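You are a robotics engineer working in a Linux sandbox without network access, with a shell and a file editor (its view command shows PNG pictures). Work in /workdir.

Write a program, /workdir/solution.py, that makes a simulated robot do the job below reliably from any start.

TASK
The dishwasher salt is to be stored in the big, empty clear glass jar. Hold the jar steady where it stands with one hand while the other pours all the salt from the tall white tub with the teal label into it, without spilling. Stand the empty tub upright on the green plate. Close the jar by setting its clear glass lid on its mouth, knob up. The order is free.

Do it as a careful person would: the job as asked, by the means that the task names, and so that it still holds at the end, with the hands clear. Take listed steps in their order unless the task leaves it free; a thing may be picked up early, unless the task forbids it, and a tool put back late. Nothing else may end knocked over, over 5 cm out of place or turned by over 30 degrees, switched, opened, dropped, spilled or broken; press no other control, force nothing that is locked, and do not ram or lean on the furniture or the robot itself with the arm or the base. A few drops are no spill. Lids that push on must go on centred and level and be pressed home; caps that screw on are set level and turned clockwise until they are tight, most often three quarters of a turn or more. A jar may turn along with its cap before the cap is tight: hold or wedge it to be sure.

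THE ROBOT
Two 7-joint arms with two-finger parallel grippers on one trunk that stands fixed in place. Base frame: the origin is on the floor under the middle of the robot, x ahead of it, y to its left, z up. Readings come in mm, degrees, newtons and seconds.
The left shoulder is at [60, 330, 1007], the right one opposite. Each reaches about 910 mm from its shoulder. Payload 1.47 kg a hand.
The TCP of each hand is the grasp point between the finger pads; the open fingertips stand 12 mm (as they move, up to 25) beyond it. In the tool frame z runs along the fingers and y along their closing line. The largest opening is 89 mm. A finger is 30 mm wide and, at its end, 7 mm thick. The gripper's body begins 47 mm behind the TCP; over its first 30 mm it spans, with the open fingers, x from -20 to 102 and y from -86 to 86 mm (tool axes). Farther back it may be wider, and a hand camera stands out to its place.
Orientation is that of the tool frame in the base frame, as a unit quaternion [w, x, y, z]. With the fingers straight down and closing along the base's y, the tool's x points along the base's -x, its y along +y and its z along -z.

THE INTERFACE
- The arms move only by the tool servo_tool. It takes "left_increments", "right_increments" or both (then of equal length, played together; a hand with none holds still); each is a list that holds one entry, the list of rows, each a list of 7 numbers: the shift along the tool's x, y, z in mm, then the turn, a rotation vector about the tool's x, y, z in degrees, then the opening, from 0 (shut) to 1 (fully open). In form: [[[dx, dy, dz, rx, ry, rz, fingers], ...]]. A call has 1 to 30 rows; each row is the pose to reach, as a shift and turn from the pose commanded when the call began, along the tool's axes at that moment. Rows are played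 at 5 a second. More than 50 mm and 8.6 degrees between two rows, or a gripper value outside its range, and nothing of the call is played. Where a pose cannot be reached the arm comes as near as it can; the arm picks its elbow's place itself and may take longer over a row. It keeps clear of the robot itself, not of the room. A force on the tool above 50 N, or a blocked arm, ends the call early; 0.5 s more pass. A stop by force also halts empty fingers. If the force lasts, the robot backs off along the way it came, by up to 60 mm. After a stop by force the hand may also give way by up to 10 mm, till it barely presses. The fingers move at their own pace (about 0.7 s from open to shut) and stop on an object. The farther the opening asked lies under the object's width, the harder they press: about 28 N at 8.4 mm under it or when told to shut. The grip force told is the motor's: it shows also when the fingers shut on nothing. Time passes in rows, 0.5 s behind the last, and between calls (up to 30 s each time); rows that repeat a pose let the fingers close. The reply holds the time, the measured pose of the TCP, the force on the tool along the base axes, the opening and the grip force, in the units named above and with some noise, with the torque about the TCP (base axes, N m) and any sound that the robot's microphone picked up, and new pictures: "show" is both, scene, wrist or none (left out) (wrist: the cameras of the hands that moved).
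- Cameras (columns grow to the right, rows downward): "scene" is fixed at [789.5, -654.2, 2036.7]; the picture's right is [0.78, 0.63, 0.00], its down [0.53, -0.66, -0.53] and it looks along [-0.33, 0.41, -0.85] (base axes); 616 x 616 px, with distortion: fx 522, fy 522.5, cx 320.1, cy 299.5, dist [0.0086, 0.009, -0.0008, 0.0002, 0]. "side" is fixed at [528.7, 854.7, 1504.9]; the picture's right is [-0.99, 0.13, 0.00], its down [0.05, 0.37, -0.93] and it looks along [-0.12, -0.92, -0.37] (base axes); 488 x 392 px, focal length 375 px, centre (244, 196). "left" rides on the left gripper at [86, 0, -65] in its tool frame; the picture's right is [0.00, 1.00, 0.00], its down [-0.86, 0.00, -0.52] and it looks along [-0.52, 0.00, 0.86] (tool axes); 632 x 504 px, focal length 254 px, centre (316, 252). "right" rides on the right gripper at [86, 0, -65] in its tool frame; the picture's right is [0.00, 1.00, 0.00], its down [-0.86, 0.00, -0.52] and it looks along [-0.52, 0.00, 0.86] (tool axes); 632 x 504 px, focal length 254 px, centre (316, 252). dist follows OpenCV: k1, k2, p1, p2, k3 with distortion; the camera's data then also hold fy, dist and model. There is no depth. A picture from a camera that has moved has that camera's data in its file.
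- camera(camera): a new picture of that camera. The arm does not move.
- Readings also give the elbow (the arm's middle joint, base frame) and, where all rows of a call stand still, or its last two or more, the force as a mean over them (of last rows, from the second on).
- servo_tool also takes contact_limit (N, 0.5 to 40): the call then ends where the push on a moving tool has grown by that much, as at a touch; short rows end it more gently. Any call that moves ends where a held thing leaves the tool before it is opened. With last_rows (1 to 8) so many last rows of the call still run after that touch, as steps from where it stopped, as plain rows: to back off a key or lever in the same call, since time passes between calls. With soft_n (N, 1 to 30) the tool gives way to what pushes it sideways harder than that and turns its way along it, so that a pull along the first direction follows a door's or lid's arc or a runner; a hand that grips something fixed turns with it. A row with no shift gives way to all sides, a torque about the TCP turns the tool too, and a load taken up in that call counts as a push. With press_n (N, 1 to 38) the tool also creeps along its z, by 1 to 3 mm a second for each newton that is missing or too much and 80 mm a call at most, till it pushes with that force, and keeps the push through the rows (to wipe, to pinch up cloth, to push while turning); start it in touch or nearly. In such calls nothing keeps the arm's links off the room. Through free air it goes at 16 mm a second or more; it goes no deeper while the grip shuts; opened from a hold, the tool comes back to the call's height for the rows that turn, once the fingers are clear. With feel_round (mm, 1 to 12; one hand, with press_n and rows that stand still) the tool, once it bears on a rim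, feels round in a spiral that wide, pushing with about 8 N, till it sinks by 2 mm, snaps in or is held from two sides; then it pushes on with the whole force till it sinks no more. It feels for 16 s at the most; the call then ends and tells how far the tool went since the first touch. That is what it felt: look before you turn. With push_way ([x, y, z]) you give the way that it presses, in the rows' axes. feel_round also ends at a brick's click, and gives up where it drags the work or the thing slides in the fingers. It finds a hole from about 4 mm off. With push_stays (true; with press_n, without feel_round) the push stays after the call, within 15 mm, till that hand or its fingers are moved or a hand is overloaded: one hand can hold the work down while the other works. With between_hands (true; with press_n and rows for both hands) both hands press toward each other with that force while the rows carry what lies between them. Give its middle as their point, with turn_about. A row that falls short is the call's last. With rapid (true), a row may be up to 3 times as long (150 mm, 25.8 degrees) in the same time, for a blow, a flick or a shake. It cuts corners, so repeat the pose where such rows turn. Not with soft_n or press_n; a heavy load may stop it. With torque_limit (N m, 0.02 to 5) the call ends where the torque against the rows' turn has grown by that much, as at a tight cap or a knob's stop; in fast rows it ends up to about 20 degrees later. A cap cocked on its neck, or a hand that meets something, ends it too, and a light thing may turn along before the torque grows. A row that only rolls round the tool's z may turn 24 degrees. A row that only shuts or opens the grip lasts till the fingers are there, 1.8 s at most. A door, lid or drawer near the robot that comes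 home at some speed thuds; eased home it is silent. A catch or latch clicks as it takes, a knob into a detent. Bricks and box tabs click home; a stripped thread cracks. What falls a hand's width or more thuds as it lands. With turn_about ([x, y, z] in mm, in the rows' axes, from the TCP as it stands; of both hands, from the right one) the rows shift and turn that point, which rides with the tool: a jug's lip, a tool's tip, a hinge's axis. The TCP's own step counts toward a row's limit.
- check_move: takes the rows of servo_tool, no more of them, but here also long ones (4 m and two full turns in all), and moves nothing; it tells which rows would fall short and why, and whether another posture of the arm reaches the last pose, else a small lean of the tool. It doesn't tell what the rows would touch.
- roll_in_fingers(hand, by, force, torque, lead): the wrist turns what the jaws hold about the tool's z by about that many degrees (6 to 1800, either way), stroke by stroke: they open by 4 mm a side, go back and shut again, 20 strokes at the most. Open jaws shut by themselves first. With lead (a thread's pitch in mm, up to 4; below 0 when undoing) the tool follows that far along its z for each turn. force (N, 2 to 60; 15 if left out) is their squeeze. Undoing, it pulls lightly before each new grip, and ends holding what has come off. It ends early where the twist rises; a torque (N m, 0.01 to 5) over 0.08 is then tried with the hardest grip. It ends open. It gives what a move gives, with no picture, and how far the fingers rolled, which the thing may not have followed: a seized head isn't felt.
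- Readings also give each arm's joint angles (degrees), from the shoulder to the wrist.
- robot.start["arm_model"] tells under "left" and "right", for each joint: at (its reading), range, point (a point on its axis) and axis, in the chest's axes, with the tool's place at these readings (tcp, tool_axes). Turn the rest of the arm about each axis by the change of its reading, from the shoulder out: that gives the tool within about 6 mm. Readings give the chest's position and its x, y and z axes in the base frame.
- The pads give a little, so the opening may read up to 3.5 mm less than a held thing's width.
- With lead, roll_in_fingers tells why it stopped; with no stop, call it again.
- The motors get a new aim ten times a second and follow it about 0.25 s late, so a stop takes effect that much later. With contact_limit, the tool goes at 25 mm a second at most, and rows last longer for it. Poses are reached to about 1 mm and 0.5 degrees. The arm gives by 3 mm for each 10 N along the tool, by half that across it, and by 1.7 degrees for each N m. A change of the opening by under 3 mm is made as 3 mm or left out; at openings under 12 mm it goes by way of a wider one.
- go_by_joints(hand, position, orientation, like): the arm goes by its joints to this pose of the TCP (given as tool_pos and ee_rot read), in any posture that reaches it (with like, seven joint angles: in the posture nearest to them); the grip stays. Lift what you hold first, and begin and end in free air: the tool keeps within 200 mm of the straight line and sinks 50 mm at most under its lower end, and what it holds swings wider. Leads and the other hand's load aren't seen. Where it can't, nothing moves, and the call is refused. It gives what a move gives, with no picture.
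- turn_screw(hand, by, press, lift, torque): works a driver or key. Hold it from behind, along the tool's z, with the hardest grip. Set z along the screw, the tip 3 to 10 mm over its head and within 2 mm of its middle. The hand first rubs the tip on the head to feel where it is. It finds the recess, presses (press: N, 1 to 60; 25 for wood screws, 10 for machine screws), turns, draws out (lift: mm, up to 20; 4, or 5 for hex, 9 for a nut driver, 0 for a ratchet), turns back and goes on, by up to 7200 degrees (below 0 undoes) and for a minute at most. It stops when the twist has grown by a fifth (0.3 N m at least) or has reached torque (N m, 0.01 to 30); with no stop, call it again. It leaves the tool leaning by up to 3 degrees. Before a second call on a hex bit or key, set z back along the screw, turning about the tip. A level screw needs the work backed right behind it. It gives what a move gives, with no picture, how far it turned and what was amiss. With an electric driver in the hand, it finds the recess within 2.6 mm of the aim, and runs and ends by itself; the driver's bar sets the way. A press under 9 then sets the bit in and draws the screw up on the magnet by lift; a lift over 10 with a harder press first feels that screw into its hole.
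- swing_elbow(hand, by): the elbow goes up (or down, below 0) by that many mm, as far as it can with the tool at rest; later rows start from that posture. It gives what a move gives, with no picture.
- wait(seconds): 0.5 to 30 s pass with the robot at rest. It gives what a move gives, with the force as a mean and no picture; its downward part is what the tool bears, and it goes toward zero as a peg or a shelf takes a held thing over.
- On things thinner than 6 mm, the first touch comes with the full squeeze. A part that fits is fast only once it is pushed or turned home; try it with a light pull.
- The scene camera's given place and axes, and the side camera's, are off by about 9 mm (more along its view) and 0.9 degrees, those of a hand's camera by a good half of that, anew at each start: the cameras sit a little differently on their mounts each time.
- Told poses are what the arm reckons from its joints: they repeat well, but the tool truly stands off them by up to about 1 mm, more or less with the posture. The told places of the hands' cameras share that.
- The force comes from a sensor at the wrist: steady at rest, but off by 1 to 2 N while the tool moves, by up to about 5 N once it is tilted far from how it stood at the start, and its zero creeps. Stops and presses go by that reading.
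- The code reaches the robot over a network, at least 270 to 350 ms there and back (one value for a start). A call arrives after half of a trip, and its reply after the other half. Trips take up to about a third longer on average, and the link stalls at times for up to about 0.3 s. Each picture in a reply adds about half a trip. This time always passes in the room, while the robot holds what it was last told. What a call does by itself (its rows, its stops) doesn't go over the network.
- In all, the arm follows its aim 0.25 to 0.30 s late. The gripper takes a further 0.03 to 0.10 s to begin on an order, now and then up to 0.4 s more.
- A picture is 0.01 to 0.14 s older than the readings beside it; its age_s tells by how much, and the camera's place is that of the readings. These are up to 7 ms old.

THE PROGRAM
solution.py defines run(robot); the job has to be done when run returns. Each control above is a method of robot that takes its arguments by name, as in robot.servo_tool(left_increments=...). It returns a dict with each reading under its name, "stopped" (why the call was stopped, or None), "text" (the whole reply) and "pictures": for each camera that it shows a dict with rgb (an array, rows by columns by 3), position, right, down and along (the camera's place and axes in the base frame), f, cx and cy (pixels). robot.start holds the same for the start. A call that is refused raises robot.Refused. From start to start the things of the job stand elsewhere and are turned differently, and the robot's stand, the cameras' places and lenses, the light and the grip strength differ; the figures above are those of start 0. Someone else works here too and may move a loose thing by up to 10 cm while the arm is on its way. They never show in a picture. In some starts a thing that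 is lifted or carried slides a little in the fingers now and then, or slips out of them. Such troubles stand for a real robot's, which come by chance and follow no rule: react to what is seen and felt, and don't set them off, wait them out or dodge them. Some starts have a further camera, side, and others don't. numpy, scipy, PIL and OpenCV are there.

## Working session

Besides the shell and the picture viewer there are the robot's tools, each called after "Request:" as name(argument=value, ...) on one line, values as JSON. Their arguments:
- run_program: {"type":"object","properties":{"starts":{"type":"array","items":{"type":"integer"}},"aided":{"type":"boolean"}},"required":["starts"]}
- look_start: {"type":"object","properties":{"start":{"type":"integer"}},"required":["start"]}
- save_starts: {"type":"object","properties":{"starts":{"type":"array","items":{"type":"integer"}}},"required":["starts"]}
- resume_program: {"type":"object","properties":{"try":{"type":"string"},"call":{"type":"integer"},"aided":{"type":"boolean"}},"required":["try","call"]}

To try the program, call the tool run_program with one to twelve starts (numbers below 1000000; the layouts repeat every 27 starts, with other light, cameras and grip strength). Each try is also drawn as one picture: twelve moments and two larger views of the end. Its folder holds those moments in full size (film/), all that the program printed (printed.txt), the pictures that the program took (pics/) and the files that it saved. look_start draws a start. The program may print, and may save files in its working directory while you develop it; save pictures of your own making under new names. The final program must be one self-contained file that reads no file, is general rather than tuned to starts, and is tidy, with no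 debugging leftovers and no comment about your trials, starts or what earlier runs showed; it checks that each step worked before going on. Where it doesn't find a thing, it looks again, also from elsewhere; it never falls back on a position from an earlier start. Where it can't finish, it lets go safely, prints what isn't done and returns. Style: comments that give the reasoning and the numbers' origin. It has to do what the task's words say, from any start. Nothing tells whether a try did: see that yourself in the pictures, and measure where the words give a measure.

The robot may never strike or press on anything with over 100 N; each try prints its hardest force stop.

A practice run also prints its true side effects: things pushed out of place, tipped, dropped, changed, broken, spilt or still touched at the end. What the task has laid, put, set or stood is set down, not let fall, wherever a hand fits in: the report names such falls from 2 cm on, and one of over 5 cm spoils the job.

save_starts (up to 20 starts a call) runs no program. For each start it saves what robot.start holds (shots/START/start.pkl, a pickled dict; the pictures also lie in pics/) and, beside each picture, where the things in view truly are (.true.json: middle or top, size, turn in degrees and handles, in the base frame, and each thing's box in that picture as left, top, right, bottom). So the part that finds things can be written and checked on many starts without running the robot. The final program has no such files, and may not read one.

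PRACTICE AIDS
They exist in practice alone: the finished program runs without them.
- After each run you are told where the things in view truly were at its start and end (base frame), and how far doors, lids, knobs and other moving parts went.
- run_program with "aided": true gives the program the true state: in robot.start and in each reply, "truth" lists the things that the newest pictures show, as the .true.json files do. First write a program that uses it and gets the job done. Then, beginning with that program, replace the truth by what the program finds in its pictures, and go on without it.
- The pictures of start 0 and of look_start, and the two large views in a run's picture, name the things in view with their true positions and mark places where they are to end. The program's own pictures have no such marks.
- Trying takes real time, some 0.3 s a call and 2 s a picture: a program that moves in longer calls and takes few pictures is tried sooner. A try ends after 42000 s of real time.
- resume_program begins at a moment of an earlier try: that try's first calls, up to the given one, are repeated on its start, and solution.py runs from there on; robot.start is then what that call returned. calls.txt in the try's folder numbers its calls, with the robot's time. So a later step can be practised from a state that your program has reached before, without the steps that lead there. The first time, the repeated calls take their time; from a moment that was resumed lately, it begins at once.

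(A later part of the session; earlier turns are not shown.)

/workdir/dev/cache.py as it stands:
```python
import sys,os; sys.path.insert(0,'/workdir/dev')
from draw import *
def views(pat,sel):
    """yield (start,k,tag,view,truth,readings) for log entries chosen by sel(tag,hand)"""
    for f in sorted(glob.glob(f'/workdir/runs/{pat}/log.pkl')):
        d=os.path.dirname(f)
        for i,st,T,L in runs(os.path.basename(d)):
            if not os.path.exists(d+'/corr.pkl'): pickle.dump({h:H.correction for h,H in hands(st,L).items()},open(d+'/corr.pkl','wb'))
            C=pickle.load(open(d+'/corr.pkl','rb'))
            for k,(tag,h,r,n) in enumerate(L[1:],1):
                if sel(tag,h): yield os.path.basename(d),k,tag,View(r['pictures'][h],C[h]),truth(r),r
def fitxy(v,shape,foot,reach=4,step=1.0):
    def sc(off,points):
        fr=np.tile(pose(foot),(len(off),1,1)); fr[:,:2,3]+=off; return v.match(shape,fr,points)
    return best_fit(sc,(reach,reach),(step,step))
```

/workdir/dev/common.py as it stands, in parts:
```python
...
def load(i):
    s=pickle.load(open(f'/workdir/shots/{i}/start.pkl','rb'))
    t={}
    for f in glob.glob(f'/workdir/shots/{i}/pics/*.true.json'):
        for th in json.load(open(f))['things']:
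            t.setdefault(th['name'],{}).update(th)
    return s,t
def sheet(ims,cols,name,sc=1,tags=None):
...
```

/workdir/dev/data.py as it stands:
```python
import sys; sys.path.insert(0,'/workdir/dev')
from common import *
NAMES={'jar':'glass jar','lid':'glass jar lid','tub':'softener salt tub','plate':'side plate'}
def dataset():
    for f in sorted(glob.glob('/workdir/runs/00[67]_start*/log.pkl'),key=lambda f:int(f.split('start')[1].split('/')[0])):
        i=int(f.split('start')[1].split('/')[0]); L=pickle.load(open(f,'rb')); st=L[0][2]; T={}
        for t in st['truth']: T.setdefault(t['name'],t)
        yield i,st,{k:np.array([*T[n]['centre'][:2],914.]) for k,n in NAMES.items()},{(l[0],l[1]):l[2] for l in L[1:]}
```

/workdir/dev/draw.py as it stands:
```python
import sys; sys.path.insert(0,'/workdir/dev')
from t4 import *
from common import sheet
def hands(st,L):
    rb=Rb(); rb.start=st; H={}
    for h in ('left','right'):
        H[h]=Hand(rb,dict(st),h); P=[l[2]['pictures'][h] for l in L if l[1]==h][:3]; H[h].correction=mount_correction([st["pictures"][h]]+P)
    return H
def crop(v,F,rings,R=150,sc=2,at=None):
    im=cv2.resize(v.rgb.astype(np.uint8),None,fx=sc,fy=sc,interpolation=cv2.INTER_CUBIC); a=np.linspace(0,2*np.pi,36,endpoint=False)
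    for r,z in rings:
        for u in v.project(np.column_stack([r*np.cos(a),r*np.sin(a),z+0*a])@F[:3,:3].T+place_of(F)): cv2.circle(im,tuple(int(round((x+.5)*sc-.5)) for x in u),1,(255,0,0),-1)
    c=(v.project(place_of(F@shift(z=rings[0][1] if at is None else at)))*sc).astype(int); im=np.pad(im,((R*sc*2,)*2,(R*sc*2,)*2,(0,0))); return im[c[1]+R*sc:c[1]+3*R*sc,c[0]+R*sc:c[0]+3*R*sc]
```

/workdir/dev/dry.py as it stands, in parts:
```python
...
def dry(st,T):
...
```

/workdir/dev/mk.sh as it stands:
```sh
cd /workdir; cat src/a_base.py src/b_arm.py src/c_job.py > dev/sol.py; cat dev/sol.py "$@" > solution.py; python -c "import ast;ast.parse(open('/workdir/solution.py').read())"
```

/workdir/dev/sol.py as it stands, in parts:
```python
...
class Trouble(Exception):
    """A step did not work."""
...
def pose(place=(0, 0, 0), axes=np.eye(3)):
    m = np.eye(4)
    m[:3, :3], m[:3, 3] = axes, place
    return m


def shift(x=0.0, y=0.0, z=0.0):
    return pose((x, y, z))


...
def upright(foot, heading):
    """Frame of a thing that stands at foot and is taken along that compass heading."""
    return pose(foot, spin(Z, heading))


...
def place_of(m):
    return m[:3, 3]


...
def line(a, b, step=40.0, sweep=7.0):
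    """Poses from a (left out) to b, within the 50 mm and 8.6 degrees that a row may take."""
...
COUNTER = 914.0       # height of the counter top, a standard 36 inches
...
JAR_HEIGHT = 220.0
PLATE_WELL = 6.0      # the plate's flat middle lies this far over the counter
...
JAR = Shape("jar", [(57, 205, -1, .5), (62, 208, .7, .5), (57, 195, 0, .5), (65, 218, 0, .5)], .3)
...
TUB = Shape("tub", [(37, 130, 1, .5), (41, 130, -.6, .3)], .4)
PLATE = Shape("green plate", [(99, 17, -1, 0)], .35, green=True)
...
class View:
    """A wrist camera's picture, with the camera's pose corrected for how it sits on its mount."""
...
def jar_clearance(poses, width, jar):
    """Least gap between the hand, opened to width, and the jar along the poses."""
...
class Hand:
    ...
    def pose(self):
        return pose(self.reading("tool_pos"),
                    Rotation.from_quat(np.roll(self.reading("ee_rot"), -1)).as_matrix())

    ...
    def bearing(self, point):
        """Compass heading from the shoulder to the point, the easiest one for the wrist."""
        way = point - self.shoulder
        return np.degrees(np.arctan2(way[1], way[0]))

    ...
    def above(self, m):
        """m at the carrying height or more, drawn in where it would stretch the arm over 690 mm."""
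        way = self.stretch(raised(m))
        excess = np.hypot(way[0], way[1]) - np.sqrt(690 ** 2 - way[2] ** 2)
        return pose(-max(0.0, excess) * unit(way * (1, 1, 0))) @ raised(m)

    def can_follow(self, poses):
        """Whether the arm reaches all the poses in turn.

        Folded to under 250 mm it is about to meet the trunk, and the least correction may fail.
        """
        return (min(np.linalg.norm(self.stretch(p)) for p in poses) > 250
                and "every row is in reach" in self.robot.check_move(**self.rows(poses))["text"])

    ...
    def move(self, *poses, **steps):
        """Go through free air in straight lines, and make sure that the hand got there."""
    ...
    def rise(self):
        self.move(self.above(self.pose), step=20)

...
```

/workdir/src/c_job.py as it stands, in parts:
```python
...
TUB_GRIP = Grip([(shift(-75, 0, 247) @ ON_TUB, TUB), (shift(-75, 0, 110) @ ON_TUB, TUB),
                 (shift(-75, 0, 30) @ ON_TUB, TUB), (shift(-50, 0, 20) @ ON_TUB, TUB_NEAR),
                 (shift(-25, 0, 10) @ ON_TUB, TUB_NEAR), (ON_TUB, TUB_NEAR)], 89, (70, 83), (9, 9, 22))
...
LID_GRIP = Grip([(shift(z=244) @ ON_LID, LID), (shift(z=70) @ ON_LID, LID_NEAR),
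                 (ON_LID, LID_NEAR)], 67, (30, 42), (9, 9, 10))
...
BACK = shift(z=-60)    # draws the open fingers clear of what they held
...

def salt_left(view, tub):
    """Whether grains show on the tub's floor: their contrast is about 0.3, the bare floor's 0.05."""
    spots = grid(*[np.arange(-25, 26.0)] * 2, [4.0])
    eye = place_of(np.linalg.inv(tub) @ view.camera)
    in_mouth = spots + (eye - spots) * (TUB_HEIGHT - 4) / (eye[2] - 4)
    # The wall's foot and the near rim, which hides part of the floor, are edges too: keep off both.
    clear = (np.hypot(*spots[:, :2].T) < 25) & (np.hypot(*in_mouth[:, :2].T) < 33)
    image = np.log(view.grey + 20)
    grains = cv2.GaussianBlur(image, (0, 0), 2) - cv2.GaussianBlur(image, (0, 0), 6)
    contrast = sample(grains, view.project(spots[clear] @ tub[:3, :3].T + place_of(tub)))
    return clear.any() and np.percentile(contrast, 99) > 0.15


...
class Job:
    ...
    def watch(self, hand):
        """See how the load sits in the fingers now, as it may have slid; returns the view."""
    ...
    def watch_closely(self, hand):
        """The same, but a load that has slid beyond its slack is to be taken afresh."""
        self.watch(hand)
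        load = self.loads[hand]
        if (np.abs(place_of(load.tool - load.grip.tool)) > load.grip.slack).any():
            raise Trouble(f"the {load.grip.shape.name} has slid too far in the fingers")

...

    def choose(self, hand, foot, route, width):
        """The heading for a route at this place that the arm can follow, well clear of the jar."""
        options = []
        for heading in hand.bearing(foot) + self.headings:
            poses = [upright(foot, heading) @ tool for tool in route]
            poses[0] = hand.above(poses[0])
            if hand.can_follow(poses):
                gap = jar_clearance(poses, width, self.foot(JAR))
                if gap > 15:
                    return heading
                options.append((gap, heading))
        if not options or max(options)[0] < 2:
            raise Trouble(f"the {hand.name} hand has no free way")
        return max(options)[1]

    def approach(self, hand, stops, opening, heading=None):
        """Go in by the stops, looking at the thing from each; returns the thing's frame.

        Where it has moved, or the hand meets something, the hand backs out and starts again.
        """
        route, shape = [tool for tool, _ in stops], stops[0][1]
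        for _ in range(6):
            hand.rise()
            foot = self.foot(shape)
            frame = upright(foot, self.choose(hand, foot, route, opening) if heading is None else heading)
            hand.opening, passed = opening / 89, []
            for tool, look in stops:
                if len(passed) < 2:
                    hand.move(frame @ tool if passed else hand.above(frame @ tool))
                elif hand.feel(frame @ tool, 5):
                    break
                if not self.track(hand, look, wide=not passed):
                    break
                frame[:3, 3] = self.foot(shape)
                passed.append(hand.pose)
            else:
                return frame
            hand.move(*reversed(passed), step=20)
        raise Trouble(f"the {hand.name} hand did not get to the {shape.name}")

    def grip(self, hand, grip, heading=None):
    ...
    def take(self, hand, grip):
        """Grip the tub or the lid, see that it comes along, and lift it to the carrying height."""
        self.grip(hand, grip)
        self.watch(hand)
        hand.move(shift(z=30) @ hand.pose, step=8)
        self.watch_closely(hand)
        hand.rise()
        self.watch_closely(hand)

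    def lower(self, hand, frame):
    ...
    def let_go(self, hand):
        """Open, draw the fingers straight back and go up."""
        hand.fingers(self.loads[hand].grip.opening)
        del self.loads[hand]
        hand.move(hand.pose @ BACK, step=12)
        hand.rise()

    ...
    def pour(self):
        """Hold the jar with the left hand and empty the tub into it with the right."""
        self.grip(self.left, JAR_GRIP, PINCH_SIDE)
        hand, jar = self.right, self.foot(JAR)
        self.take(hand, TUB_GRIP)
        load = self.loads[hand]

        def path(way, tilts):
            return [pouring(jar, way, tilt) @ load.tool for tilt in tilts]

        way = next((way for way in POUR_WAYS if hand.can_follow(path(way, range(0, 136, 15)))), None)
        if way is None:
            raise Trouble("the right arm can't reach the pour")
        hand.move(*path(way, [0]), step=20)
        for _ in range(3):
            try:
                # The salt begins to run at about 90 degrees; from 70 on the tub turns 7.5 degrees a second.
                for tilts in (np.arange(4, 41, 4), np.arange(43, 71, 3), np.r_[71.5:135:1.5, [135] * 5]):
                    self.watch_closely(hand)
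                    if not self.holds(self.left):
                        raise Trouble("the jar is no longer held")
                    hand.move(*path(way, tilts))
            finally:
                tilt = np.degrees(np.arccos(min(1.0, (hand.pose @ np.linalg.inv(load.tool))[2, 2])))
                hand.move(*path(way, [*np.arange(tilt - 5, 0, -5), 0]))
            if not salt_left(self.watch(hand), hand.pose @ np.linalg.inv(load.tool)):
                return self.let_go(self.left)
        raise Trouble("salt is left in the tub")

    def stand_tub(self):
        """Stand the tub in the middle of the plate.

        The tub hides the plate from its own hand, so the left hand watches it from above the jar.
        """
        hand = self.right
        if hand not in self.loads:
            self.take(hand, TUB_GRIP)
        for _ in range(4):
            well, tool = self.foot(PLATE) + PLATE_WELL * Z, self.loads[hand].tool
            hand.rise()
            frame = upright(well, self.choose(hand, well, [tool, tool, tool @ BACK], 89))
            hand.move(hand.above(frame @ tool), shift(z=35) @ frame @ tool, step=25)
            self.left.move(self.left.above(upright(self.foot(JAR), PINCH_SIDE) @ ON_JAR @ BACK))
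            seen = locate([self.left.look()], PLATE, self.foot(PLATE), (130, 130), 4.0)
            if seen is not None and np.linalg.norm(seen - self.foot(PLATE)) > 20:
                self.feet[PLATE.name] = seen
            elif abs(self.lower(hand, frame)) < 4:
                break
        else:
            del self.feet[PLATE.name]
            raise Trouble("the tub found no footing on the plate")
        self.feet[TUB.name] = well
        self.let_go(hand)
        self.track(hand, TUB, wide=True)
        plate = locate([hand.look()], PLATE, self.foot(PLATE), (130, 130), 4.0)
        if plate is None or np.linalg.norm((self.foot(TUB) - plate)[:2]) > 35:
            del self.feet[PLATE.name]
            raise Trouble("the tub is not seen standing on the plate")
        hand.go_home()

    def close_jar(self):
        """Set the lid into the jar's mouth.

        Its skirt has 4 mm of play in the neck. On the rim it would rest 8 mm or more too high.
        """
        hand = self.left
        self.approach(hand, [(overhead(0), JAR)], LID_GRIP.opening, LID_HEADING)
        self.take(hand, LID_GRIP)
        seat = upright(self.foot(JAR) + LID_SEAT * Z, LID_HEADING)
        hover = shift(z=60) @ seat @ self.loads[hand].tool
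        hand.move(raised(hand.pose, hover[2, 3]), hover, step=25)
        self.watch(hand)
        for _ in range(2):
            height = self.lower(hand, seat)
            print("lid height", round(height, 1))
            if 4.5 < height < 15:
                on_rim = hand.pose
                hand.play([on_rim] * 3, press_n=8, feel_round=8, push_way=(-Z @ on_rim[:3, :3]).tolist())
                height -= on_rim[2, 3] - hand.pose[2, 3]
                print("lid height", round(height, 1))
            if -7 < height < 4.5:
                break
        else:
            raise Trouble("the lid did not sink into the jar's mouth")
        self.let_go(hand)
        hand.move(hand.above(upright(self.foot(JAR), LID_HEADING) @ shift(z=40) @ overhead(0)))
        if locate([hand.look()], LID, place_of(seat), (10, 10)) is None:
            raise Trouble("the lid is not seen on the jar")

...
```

```bash
cd /workdir; grep -n "^5[0-9] \|^6[0-3] " runs/015_start15/out.txt | cut -c1-330; grep -v "^[0-9 ]" runs/015_start15/out.txt
```

```text
82:50 servo_tool right 96.5 [652.0, -50.8, 1219.5] F [0.5, 0.0, -0.1] w 75.3 26.5 q [-47, 19, 92, 106, -111, 53, -18] play<move<pour<attempt 
83:51 servo_tool right 101.3 [642.5, -28.1, 1239.0] F [0.4, 0.0, 0.6] w 75.3 26.2 q [-37, 14, 84, 106, -119, 58, -26] play<move<pour<attempt 
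84:52 servo_tool right 107.8 [653.3, -51.9, 1220.3] F [-0.1, -0.2, 0.4] w 74.7 24.0 q [-52, 59, 105, 102, -76, 30, 20] play<move<pour<attempt 
85:53 camera right 22 picture<look<watch<pour<attempt
87:54 servo_tool left 110.5 [652.1, 79.1, 1137.2] F [0.1, -0.1, 0.2] w 30.7 0.1 q [45, 19, -42, 83, 54, 70, -18] play<fingers<let_go<pour<attempt 
88:55 servo_tool left 112.6 [638.1, 117.2, 1181.9] F [0.0, 0.1, -0.1] w 30.7 0.1 q [42, 15, -43, 80, 51, 76, -17] play<move<let_go<pour<attempt 
89:56 servo_tool left 114.2 [638.5, 117.1, 1223.6] F [0.4, 0.5, -0.2] w 30.7 0.0 q [39, 17, -42, 70, 52, 83, -13] play<move<rise<let_go<pour<attempt 
90:57 servo_tool right 115.5 [653.5, -52.1, 1224.1] F [-0.2, -0.1, 0.8] w 74.7 24.1 q [-52, 59, 105, 102, -75, 31, 20] play<move<rise<stand_tub<attempt 
91:58 check_move can_follow<choose<stand_tub<attempt every row is in reach
92:59 servo_tool right 119.1 [637.1, -293.0, 1223.5] F [0.6, 0.1, 0.8] w 0.0 22.7 q [-93, 53, 117, 118, -90, 33, 48] play<move<stand_tub<attempt stopped in row 11 (right hand): the held thing left the tool; the commanded pose is now the measured one
94:60 servo_tool right 121.4 [637.2, -293.1, 1223.3] F [0.2, -0.1, 0.9] w 88.7 0.1 q [-93, 53, 117, 118, -90, 33, 48] play<fingers<let_go<recover<attempt 
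95:61 servo_tool right 123.7 [582.9, -304.4, 1245.3] F [0.4, 0.0, 0.7] w 88.7 0.0 q [-102, 58, 128, 125, -84, 38, 44] play<move<let_go<recover<attempt 
96:62 check_move can_follow<go_home<recover<attempt every row is in reach
97:63 servo_tool right 126.7 [524.4, -289.6, 1295.6] F [0.5, 0.3, 0.7] w 88.7 0.1 q [-90, 32, 131, 85, -41, 91, 30] play<move<go_home<recover<attempt 
stand_tub: the right hand did not get where it should: stopped in row 11 (right hand): the held thing left the tool; the commanded pose is now the measured one
stand_tub: the tub was not found
stand_tub: the tub was not found
stand_tub: the tub was not found
stand_tub: the tub was not found
stand_tub: the tub was not found
close_jar: the left hand did not get where it should: stopped in row 5 (left hand): the held thing left the tool; the commanded pose is now the measured one
lid height -1.3
Not done: standing the tub on the plate
```

```bash
cd /workdir/dev; cat common.py | head -40; python - <<'E'
import pickle,numpy as np,cv2
ims=[]
for r in ('016_start3','018_start13'):
    L=pickle.load(open(f'/workdir/runs/{r}/drop.pkl','rb'))
    ims.append(np.hstack([L[k][1]['pictures'][L[k][0]]['rgb'] for k in (3,4,5)]))
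cv2.imwrite('/workdir/v/a.png',np.vstack(ims)[...,::-1])
E
```

```text
import pickle, json, glob, numpy as np, cv2, os
def load(i):
    s=pickle.load(open(f'/workdir/shots/{i}/start.pkl','rb'))
    t={}
    for f in glob.glob(f'/workdir/shots/{i}/pics/*.true.json'):
        for th in json.load(open(f))['things']:
            t.setdefault(th['name'],{}).update(th)
    return s,t
def sheet(ims,cols,name,sc=1,tags=None):
    H=max(i.shape[0] for i in ims); W=max(i.shape[1] for i in ims); out=[]
    for k,im in enumerate(ims):
        c=np.zeros((H,W,3),np.uint8); c[:im.shape[0],:im.shape[1]]=im[...,::-1] if im.ndim==3 else im[...,None]
        c=cv2.resize(c,None,fx=sc,fy=sc,interpolation=cv2.INTER_AREA if sc<1 else cv2.INTER_CUBIC)
        if tags: cv2.putText(c,str(tags[k]),(5,20),0,0.6,(0,255,255),2)
        out.append(c)
    while len(out)%cols: out.append(np.zeros_like(out[0]))
    cv2.imwrite(name,np.vstack([np.hstack(out[k:k+cols]) for k in range(0,len(out),cols)]))
```

View /workdir/v/a.png

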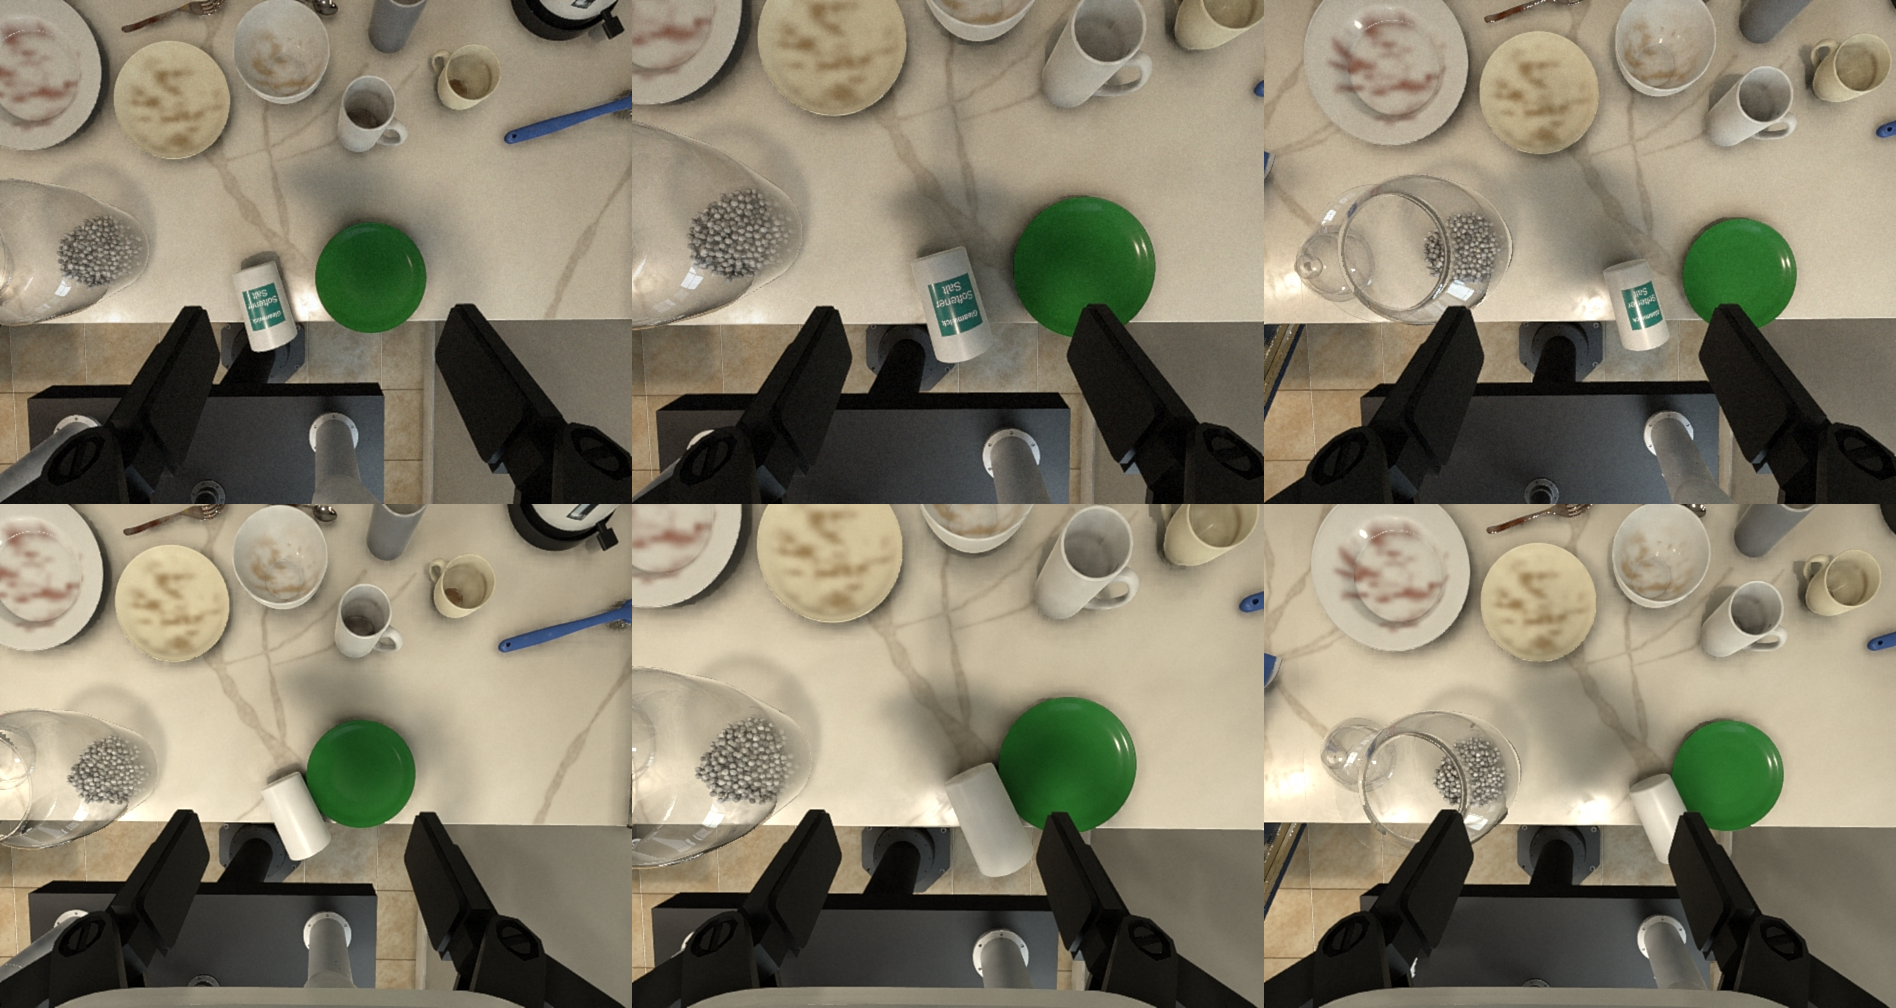

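```bash
cd /workdir/dev; cat > t20.py <<'E'
from cache import *
def lying_sets():
    for r,src in (('016_start3','015_start3'),('018_start13','015_start13')):
        L=pickle.load(open(f'/workdir/runs/{r}/drop.pkl','rb'))
        list(views(src,lambda t,h:False)); C=pickle.load(open(f'/workdir/runs/{src}/corr.pkl','rb'))
        T=[t for h,rep in L for t in rep['truth'] if 'tub' in t['name']][-1]
        yield r,[View(rep['pictures'][h],C[h]) for h,rep in L],T
    V=[(v,T) for s,k,tag,v,T,r in views('015_start15',lambda t,h:'look_around' in t)]
    L=pickle.load(open('/workdir/runs/015_start15/log.pkl','rb'))
    T=[t for l in L[23:30] for t in l[2]['truth'] if 'tub' in t['name']][-1]
    yield '015_15',[v for v,_ in V[:9]],T
if __name__=='__main__':
    ims=[]
    for r,V,T in lying_sets():
        print(r,T)
        for v in V[:9]:
            ims.append(crop(v,pose(T['centre']),[(0,0)],R=65,sc=2))
    sheet(ims,7,'/workdir/v/a.png')
E
python t20.py
```

```text
016_start3 {'name': 'softener salt tub', 'centre': [460.0, -197.0, 953.0], 'size': [80.0, 78.0, 130.0], 'yaw': 106.0, 'tilt': 89, 'foot_top_z': [905.0, 1000.0]}
018_start13 {'name': 'softener salt tub', 'centre': [444.0, -259.0, 952.0], 'size': [80.0, 78.0, 130.0], 'yaw': -64.0, 'tilt': 89, 'foot_top_z': [895.0, 1008.0]}
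015_15 {'name': 'softener salt tub', 'centre': [762.0, -253.0, 953.0], 'size': [80.0, 78.0, 130.0], 'yaw': -94.0, 'tilt': 89, 'foot_top_z': [898.0, 1007.0]}
```

View /workdir/v/a.png

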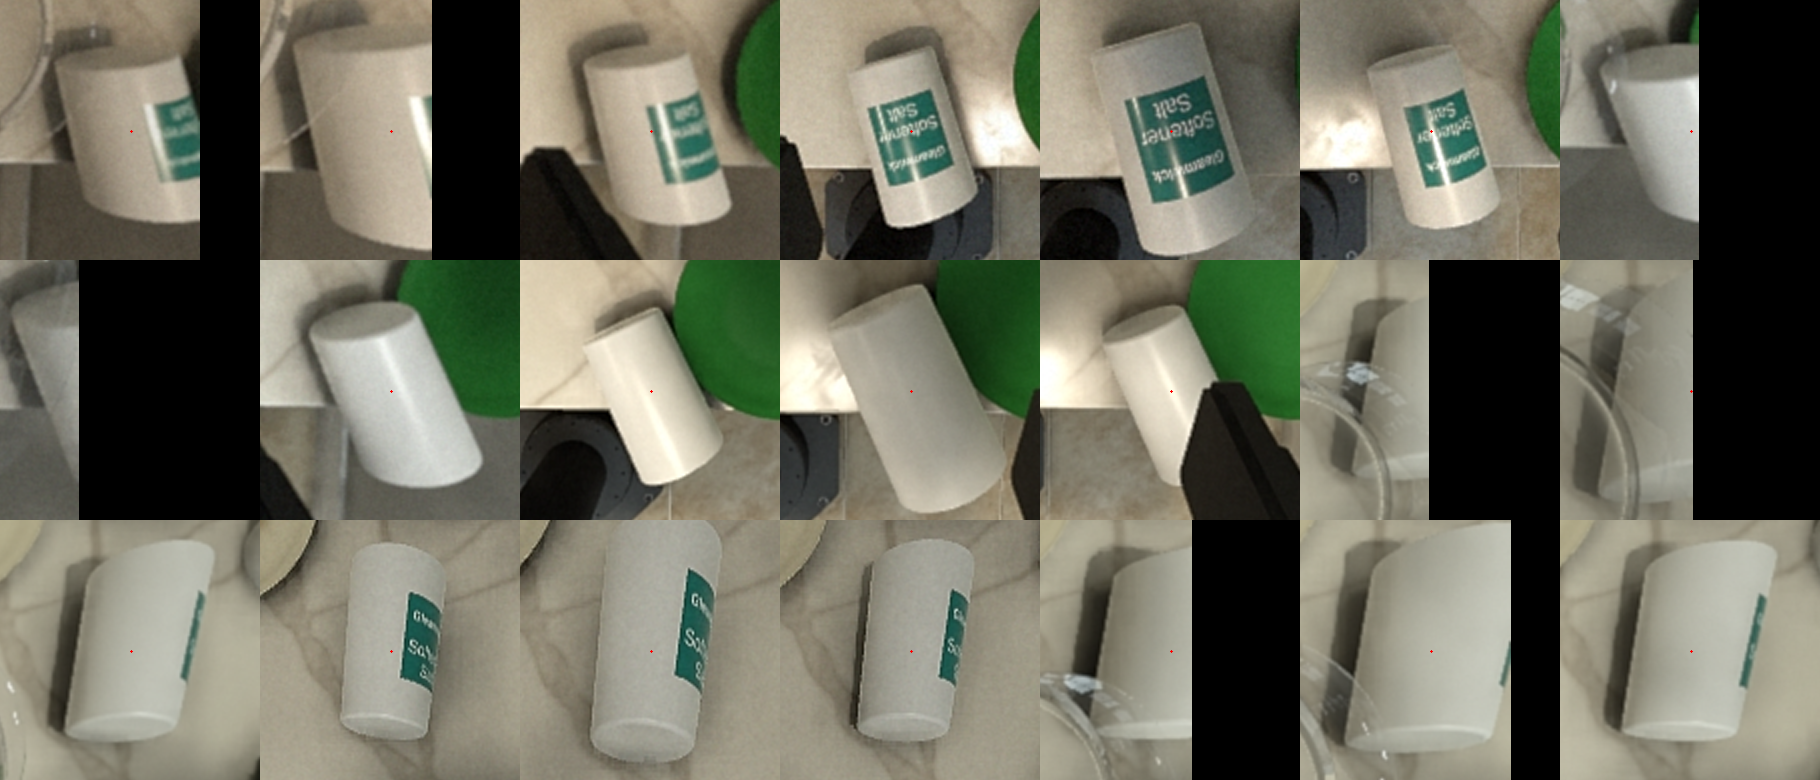

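```bash
cd /workdir; cat dev/dry.py; cat dev/chain.py | head -80; python - <<'E'
import pickle
s=pickle.load(open('/workdir/shots/0/start.pkl','rb'))
for j in s['arm_model']['right']['joints'] if 'joints' in s['arm_model']['right'] else s['arm_model']['right']: print(j)
E
```

```text
import sys; sys.path.insert(0,'/workdir/dev')
import sol; from sol import *
from chain import Chain
from data import pickle,glob,NAMES
import json,io,contextlib
class Refused(Exception): pass
class Fake:
    Refused=Refused
    def __init__(s,st):
        s.start=st; s.ch={h:Chain(st,h) for h in('left','right')}; s.q={h:np.array(st[h+'_joint angles'],float) for h in s.ch}; s.w={'left':89,'right':89}; s.obj={'left':12,'right':75}; [c.limits.__setitem__((3,1),170) for c in s.ch.values()]
    def rep(s):
        r={'stopped':None}
        for h in s.ch:
            m=s.ch[h].forward(s.q[h])[0]; r[h+'_tool_pos']=place_of(m); r[h+'_ee_rot']=np.roll(Rotation.from_matrix(m[:3,:3]).as_quat(),1); r[h+'_joint angles']=s.q[h]; r[h+'_gripper_width']=s.w[h]
        return r
    def servo_tool(s,left_increments=None,right_increments=None,**k):
        h='left' if left_increments else 'right'; rows=(left_increments or right_increments)[0]; m=s.ch[h].forward(s.q[h])[0]
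        for row in rows:
            q=s.ch[h].solve(m@small_move(np.array(row[:6])),s.q[h])
            if q is not None: s.q[h]=q
            s.w[h]=row[6]*89 if row[6]>0 else s.obj[h]
        return s.rep()
    def go_by_joints(s,hand,position,orientation,like):
        s.q[hand]=np.array(like,float); return s.rep()
    def check_move(s,left_increments=None,right_increments=None):
        h='left' if left_increments else 'right'; rows=(left_increments or right_increments)[0]; m=s.ch[h].forward(s.q[h])[0]
        return {'text':'every row is in reach' if s.ch[h].follow(s.q[h],[m@small_move(np.array(r[:6])) for r in rows]) is not None else 'no'}
class Dry(Job):
    def survey(s):
        for hand in (s.left,s.right):
            hand.readings.update(s.robot.rep()); st=hand.stations(); hand.unfold(); hand.move(*st,st[0])
        s.feet.update(s.T)
    def track(s,*a,**k): return True
    def watch(s,hand): pass
    def lower(s,hand,frame): hand.move(shift(z=35)@frame@s.loads[hand].tool,frame@s.loads[hand].tool); return 0
    def close_jar(s): s.robot.obj['left']=37; Job.close_jar(s)
    def choose(s,hand,foot,route,width):
        h=Job.choose(s,hand,foot,route,width); p=[upright(foot,h)@x for x in route]; s.info.append((round(h-hand.bearing(foot)),round(jar_clearance([hand.above(p[0]),*p[1:]],width,s.foot(JAR))))); return h
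    def look_around(s,shape): pass
Hand.look=lambda s:None; sol.salt_left=lambda *a:False; sol.locate=lambda v,sh,near,*a:near
def layout(i):
    T={}
    for f in glob.glob(f'/workdir/shots/{i}/pics/*.true.json')+glob.glob(f'/workdir/shots/{i}/*.true.json'):
        d=json.load(open(f)); d=d if isinstance(d,list) else d.get('things',d)
        for t in d: T.setdefault(t['name'],t)
    return {s.name:np.array([*T[NAMES[k]]['centre'][:2],914.]) for k,s in (('jar',JAR),('lid',LID),('tub',TUB),('plate',PLATE)) if NAMES[k] in T}
def dry(st,T):
    j=Dry(Fake(st)); j.T=dict(T); j.info=[]
    for step in (j.survey,j.pour,j.stand_tub,j.close_jar,j.park):
        try:
            with contextlib.redirect_stdout(io.StringIO()): step()
        except Trouble as e:
            import traceback; tb=[f'{f.name}:{f.lineno}' for f in traceback.extract_tb(e.__traceback__)][1:]
            return f'{step.__name__}: {e} {tb}',j.info
    return None,j.info
RAD={'jar':93,'lid':70,'tub':40,'green plate':100}
if __name__=='__main__':
    rng=np.random.default_rng(int(sys.argv[2]) if len(sys.argv)>2 else 0)
    for i in range(27):
        st=pickle.load(open(f'/workdir/shots/{i}/start.pkl','rb')); T=layout(i)
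        if len(T)<4: print(i,'missing'); continue
        if sys.argv[1]=='plain': print(i,[T[k][:2].round().tolist() for k in T],*dry(st,T),flush=True); continue
        for k in T:
            while True:
                a=rng.uniform(0,2*np.pi); U=dict(T); U[k]=T[k]+rng.uniform(60,100)*np.array([np.cos(a),np.sin(a),0])
                if all(np.linalg.norm(U[k]-U[o])>RAD[k]+RAD[o]+20 for o in T if o!=k): break
            e,info=dry(st,U)
            if e: print(i,k,[U[k][:2].round().tolist() for k in U],e,info,flush=True)
from sol import *
class Chain:
    """An arm's joints, to tell beforehand whether the servo can follow a path."""

    def __init__(self, start, hand):
        model, chest = start["arm_model"][hand], np.array(start["chest position"])
        axes = np.array(start["chest axes"])
        self.at, self.limits = np.array(model["at"]), np.array(model["range"])
        self.points = np.array(model["point"]) @ axes + chest
        self.axes = unit(np.array(model["axis"]) @ axes)
        self.tool = pose(np.array(model["tcp"]) @ axes + chest,
                         Rotation.from_matrix((np.array(model["tool_axes"]) @ axes).T).as_matrix())
        self.shoulder = self.points[1]

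    def forward(self, joints):
        """The tool's pose, and a point and the direction of each joint's axis."""
        m, points, axes = np.eye(4), [], []
        for point, axis, angle in zip(self.points, self.axes, joints - self.at):
            points.append(m[:3, :3] @ point + place_of(m))
            axes.append(m[:3, :3] @ axis)
            turned = spin(axis, angle)
            m = m @ pose(point - turned @ point, turned)
        return m @ self.tool, np.array(points), np.array(axes)

    def solve(self, goal, joints, swivel=None):
        """Joint angles for the goal by least steps from joints, as the servo finds them, or None.

        With swivel the elbow is also turned that far about the line from shoulder to wrist,
        from straight up toward the arm's own side. A radian weighs as much as 300 mm.
        """
        joints = np.array(joints, float)
        for _ in range(20 if swivel is None else 80):
            tool, points, axes = self.forward(joints)
            error = np.r_[place_of(goal) - place_of(tool),
                          300 * np.radians(rotation_vector(goal[:3, :3] @ tool[:3, :3].T))]
            jacobian = np.vstack([np.cross(axes, place_of(tool) - points).T, 300 * axes.T])
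            if swivel is not None:
                elbow, wrist = points[3] - points[0], points[4] - points[0]
                out = np.sign(self.shoulder[1]) * unit(np.cross(Z, wrist))
                up = unit(Z - unit(wrist) * unit(wrist)[2])
                now = np.arctan2(elbow @ out, elbow @ up)
                way = out * np.cos(now) - up * np.sin(now)
                moves = [np.cross(axes, points[k] - points) @ way * (np.arange(7) < k) for k in (3, 4)]
                error = np.append(error, (np.radians(swivel) - now) * np.hypot(elbow @ out, elbow @ up))
                jacobian = np.vstack([jacobian, moves[0] - moves[1] * (elbow @ wrist) / (wrist @ wrist)])
            if np.linalg.norm(error) < 0.5:
                return joints
            damped = jacobian @ jacobian.T + 400 * np.eye(len(error))
            change = np.degrees(jacobian.T @ np.linalg.solve(damped, error))
            joints = np.clip(joints + change * min(1, 20 / np.abs(change).max()),
                             self.limits[:, 0] + 2, self.limits[:, 1] - 2)
        return None

    def follow(self, joints, poses):
        """Joint angles after straight lines through the poses, or None if the arm falls short."""
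        for goal in through([self.forward(joints)[0], *poses]):
            joints = self.solve(goal, joints)
            if joints is None:
                break
        return joints


at
range
point
axis
slides
tcp
tool_axes
```

```bash
cd /workdir; cp -r src src_old2; python - <<'E'
p='src/c_job.py'; s=open(p).read()
def rep(a,b):
    global s
    assert s.count(a)==1,(s.count(a),a); s=s.replace(a,b)
rep('''def salt_left(view, tub):''','''def skimming(tub, goal, jar):
    """Frames that take the upright tub to goal, at the goal's height wherever the jar allows.

    Its foot passes 20 mm over the jar's lip, and is down 210 mm from the jar's axis, where the
    hand has room beside the belly too.
    """
    frames = [tub.copy(), *line(tub, goal)]
    for frame in frames:
        away = np.linalg.norm((place_of(frame) - jar)[:2])
        frame[2, 3] = np.interp(away, (130, 210), (COUNTER + JAR_HEIGHT + 20, goal[2, 3]))
    return frames


def salt_left(view, tub):''')
rep('''    def choose(self, hand, foot, route, width):
        """The heading for a route at this place that the arm can follow, well clear of the jar."""
        options = []
        for heading in hand.bearing(foot) + self.headings:
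            poses = [upright(foot, heading) @ tool for tool in route]
            poses[0] = hand.above(poses[0])
            if hand.can_follow(poses):
                gap = jar_clearance(poses, width, self.foot(JAR))
                if gap > 15:
                    return heading
                options.append((gap, heading))
        if not options or max(options)[0] < 2:
            raise Trouble(f"the {hand.name} hand has no free way")
        return max(options)[1]
''','''    def frames_at(self, hand, foot):
        """The frames in which a standing thing might be taken or put there, the easiest first."""
        return [upright(foot, heading) for heading in hand.bearing(foot) + self.headings]

    def choose(self, hand, frames, path, width):
        """The first of the frames whose path the arm can follow, well clear of the jar."""
        best, best_gap = None, 2
        for frame in frames:
            gap = jar_clearance(path(frame), width, self.foot(JAR))
            if gap > best_gap and hand.can_follow(path(frame)):
                best, best_gap = frame, gap
                if gap > 15:
                    break
        if best is None:
            raise Trouble(f"the {hand.name} hand has no free way")
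        return best
''')
rep('''        route, shape = [tool for tool, _ in stops], stops[0][1]
        for _ in range(6):
            hand.rise()
            foot = self.foot(shape)
            frame = upright(foot, self.choose(hand, foot, route, opening) if heading is None else heading)
''','''        first, shape = stops[0]

        def path(frame):
            return [hand.above(frame @ first), *(frame @ tool for tool, _ in stops[1:])]

        for _ in range(6):
            hand.rise()
            if heading is None:
                frame = self.choose(hand, self.frames_at(hand, self.foot(shape)), path, opening)
            else:
                frame = upright(self.foot(shape), heading)
''')
rep('''        """Grip the tub or the lid, see that it comes along, and lift it to the carrying height."""
        self.grip(hand, grip)
        self.watch(hand)
        hand.move(shift(z=30) @ hand.pose, step=8)
        self.watch_closely(hand)
        hand.rise()
        self.watch_closely(hand)
''','''        """Grip the tub or the lid, lift it a little and see that it comes along."""
        self.grip(hand, grip)
        self.watch(hand)
        hand.move(shift(z=30) @ hand.pose, step=8)
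        self.watch_closely(hand)
''')
rep('''        self.take(hand, TUB_GRIP)
        load = self.loads[hand]
''','''        self.take(hand, TUB_GRIP)
        hand.rise()
        self.watch_closely(hand)
        load = self.loads[hand]
''')
rep('''                return self.let_go(self.left)
''','''                return
''')
rep('''    def stand_tub(self):
''','''    def carry_tub(self, well):
        """Bring the tub over the well as low as the arm can, so that a slip is a short fall.

        Returns the frame in which it will stand.
        """
        hand, tool = self.right, self.loads[self.right].tool

        def path(hover):
            way = skimming(hand.pose @ np.linalg.inv(tool), hover, self.foot(JAR))
            standing = pose(well, hover[:3, :3])
            return [*(way @ tool), standing @ tool, standing @ tool @ BACK]

        hover = self.choose(hand, [frame for height in (35, 120, 240)
                                   for frame in self.frames_at(hand, well + height * Z)], path, 89)
        hand.move(*path(hover)[:-2], step=25)
        return pose(well, hover[:3, :3])

    def stand_tub(self):
''')
rep('''            well, tool = self.foot(PLATE) + PLATE_WELL * Z, self.loads[hand].tool
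            hand.rise()
            frame = upright(well, self.choose(hand, well, [tool, tool, tool @ BACK], 89))
            hand.move(hand.above(frame @ tool), shift(z=35) @ frame @ tool, step=25)
''','''            frame = self.carry_tub(self.foot(PLATE) + PLATE_WELL * Z)
            if self.left in self.loads:
                self.let_go(self.left)
''')
rep("self.feet[TUB.name] = well\n","self.feet[TUB.name] = place_of(frame)\n")
rep('''        self.take(hand, LID_GRIP)
''','''        self.take(hand, LID_GRIP)
        hand.rise()
        self.watch_closely(hand)
''')
open(p,'w').write(s)
p='dev/dry.py'; s=open(p).read()
i=s.index('    def choose'); j=s.index('    def look_around')
s=s[:i]+'''    def choose(s,hand,frames,path,width):
        f=Job.choose(s,hand,frames,path,width); s.info.append((round(np.degrees(np.arctan2(f[1,0],f[0,0]))-hand.bearing(place_of(f))),round(f[2,3]-914),round(jar_clearance(path(f),width,s.foot(JAR))))); return f
'''+s[j:]
open(p,'w').write(s)
E
sh dev/mk.sh dev/hook.py; cd dev; time python dry.py plain
```

```text
0 [[489.0, 4.0], [480.0, 269.0], [558.0, -220.0], [540.0, -476.0]] None [(30, 0, 93), (30, 41, 43), (0, 0, 107)]
1 [[517.0, 73.0], [600.0, 328.0], [564.0, -127.0], [514.0, -368.0]] None [(-15, 0, 31), (-30, 41, 39), (0, 0, 91)]
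2 [[547.0, 27.0], [511.0, 240.0], [604.0, -138.0], [528.0, -566.0]] None [(15, 0, 33), (-15, 41, 41), (0, 0, 70)]
3 [[553.0, 85.0], [526.0, 323.0], [572.0, -94.0], [499.0, -384.0]] None [(-15, 0, 23), (-45, 41, 40), (0, 0, 79)]
4 [[573.0, 124.0], [554.0, 368.0], [495.0, -69.0], [583.0, -317.0]] None [(-30, 0, 67), (-30, 41, 39), (0, 0, 79)]
5 [[625.0, 61.0], [710.0, 345.0], [722.0, -126.0], [628.0, -329.0]] None [(0, 0, 30), (0, 41, 41), (0, 0, 119)]
6 [[591.0, 82.0], [599.0, 293.0], [631.0, -106.0], [587.0, -462.0]] None [(0, 0, 43), (-15, 41, 40), (0, 0, 47)]
7 [[609.0, -3.0], [585.0, 277.0], [575.0, -268.0], [574.0, -483.0]] None [(-30, 0, 78), (-15, 41, 41), (0, 0, 123)]
8 [[676.0, 84.0], [601.0, 299.0], [664.0, -109.0], [656.0, -434.0]] None [(0, 0, 53), (0, 41, 43), (0, 0, 83)]
9 [[588.0, 48.0], [582.0, 293.0], [672.0, -136.0], [600.0, -515.0]] None [(0, 0, 27), (0, 41, 42), (0, 0, 83)]
10 [[510.0, 71.0], [566.0, 272.0], [491.0, -203.0], [517.0, -474.0]] None [(-45, 0, 70), (-30, 41, 39), (0, 0, 38)]
11 [[656.0, 69.0], [604.0, 278.0], [590.0, -134.0], [661.0, -378.0]] None [(-15, 0, 72), (0, 41, 42), (0, 0, 68)]
12 [[663.0, 61.0], [656.0, 272.0], [674.0, -156.0], [620.0, -359.0]] None [(0, 0, 71), (0, 41, 43), (0, 0, 52)]
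13 [[518.0, 67.0], [544.0, 286.0], [633.0, -158.0], [512.0, -377.0]] None [(0, 0, 70), (-30, 41, 39), (0, 0, 54)]
14 [[628.0, 93.0], [676.0, 300.0], [621.0, -142.0], [591.0, -363.0]] None [(0, 0, 93), (-15, 41, 41), (0, 0, 41)]
15 [[634.0, 9.0], [727.0, 234.0], [696.0, -199.0], [630.0, -490.0]] None [(0, 0, 43), (0, 41, 41), (0, 0, 68)]
16 [[481.0, 75.0], [609.0, 295.0], [535.0, -132.0], [526.0, -332.0]] None [(-30, 0, 20), (-30, 41, 37), (0, 0, 74)]
17 [[495.0, 52.0], [504.0, 284.0], [457.0, -140.0], [516.0, -365.0]] None [(-45, 0, 19), (-30, 41, 38), (0, 0, 69)]
18 [[630.0, 50.0], [529.0, 305.0], [642.0, -132.0], [514.0, -310.0]] None [(0, 0, 41), (-30, 41, 45), (0, 0, 130)]
19 [[526.0, 172.0], [573.0, 362.0], [635.0, -90.0], [527.0, -459.0]] None [(0, 0, 113), (-30, 41, 41), (0, 0, 19)]
20 [[565.0, 35.0], [687.0, 281.0], [765.0, -246.0], [555.0, -284.0]] None [(0, 0, 125), (-30, 41, 38), (0, 0, 96)]
21 [[561.0, 10.0], [565.0, 248.0], [467.0, -192.0], [515.0, -512.0]] None [(-45, 0, 54), (-30, 41, 39), (0, 0, 79)]
22 [[538.0, 123.0], [611.0, 387.0], [536.0, -83.0], [528.0, -321.0]] None [(-30, 0, 37), (-30, 41, 39), (0, 0, 95)]
23 [[494.0, 111.0], [533.0, 347.0], [616.0, -81.0], [518.0, -287.0]] None [(0, 0, 49), (-30, 41, 38), (0, 0, 66)]
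24 [[663.0, 107.0], [644.0, 356.0], [701.0, -83.0], [633.0, -367.0]] None [(0, 0, 44), (0, 41, 43), (0, 0, 85)]
25 [[601.0, 91.0], [618.0, 309.0], [539.0, -105.0], [564.0, -416.0]] None [(-30, 0, 60), (30, 41, 46), (0, 0, 51)]
26 [[598.0, 111.0], [602.0, 358.0], [672.0, -97.0], [629.0, -320.0]] None [(0, 0, 56), (0, 41, 41), (0, 0, 78)]
real	0m21.204s
user	0m20.618s
sys	0m0.591s
```

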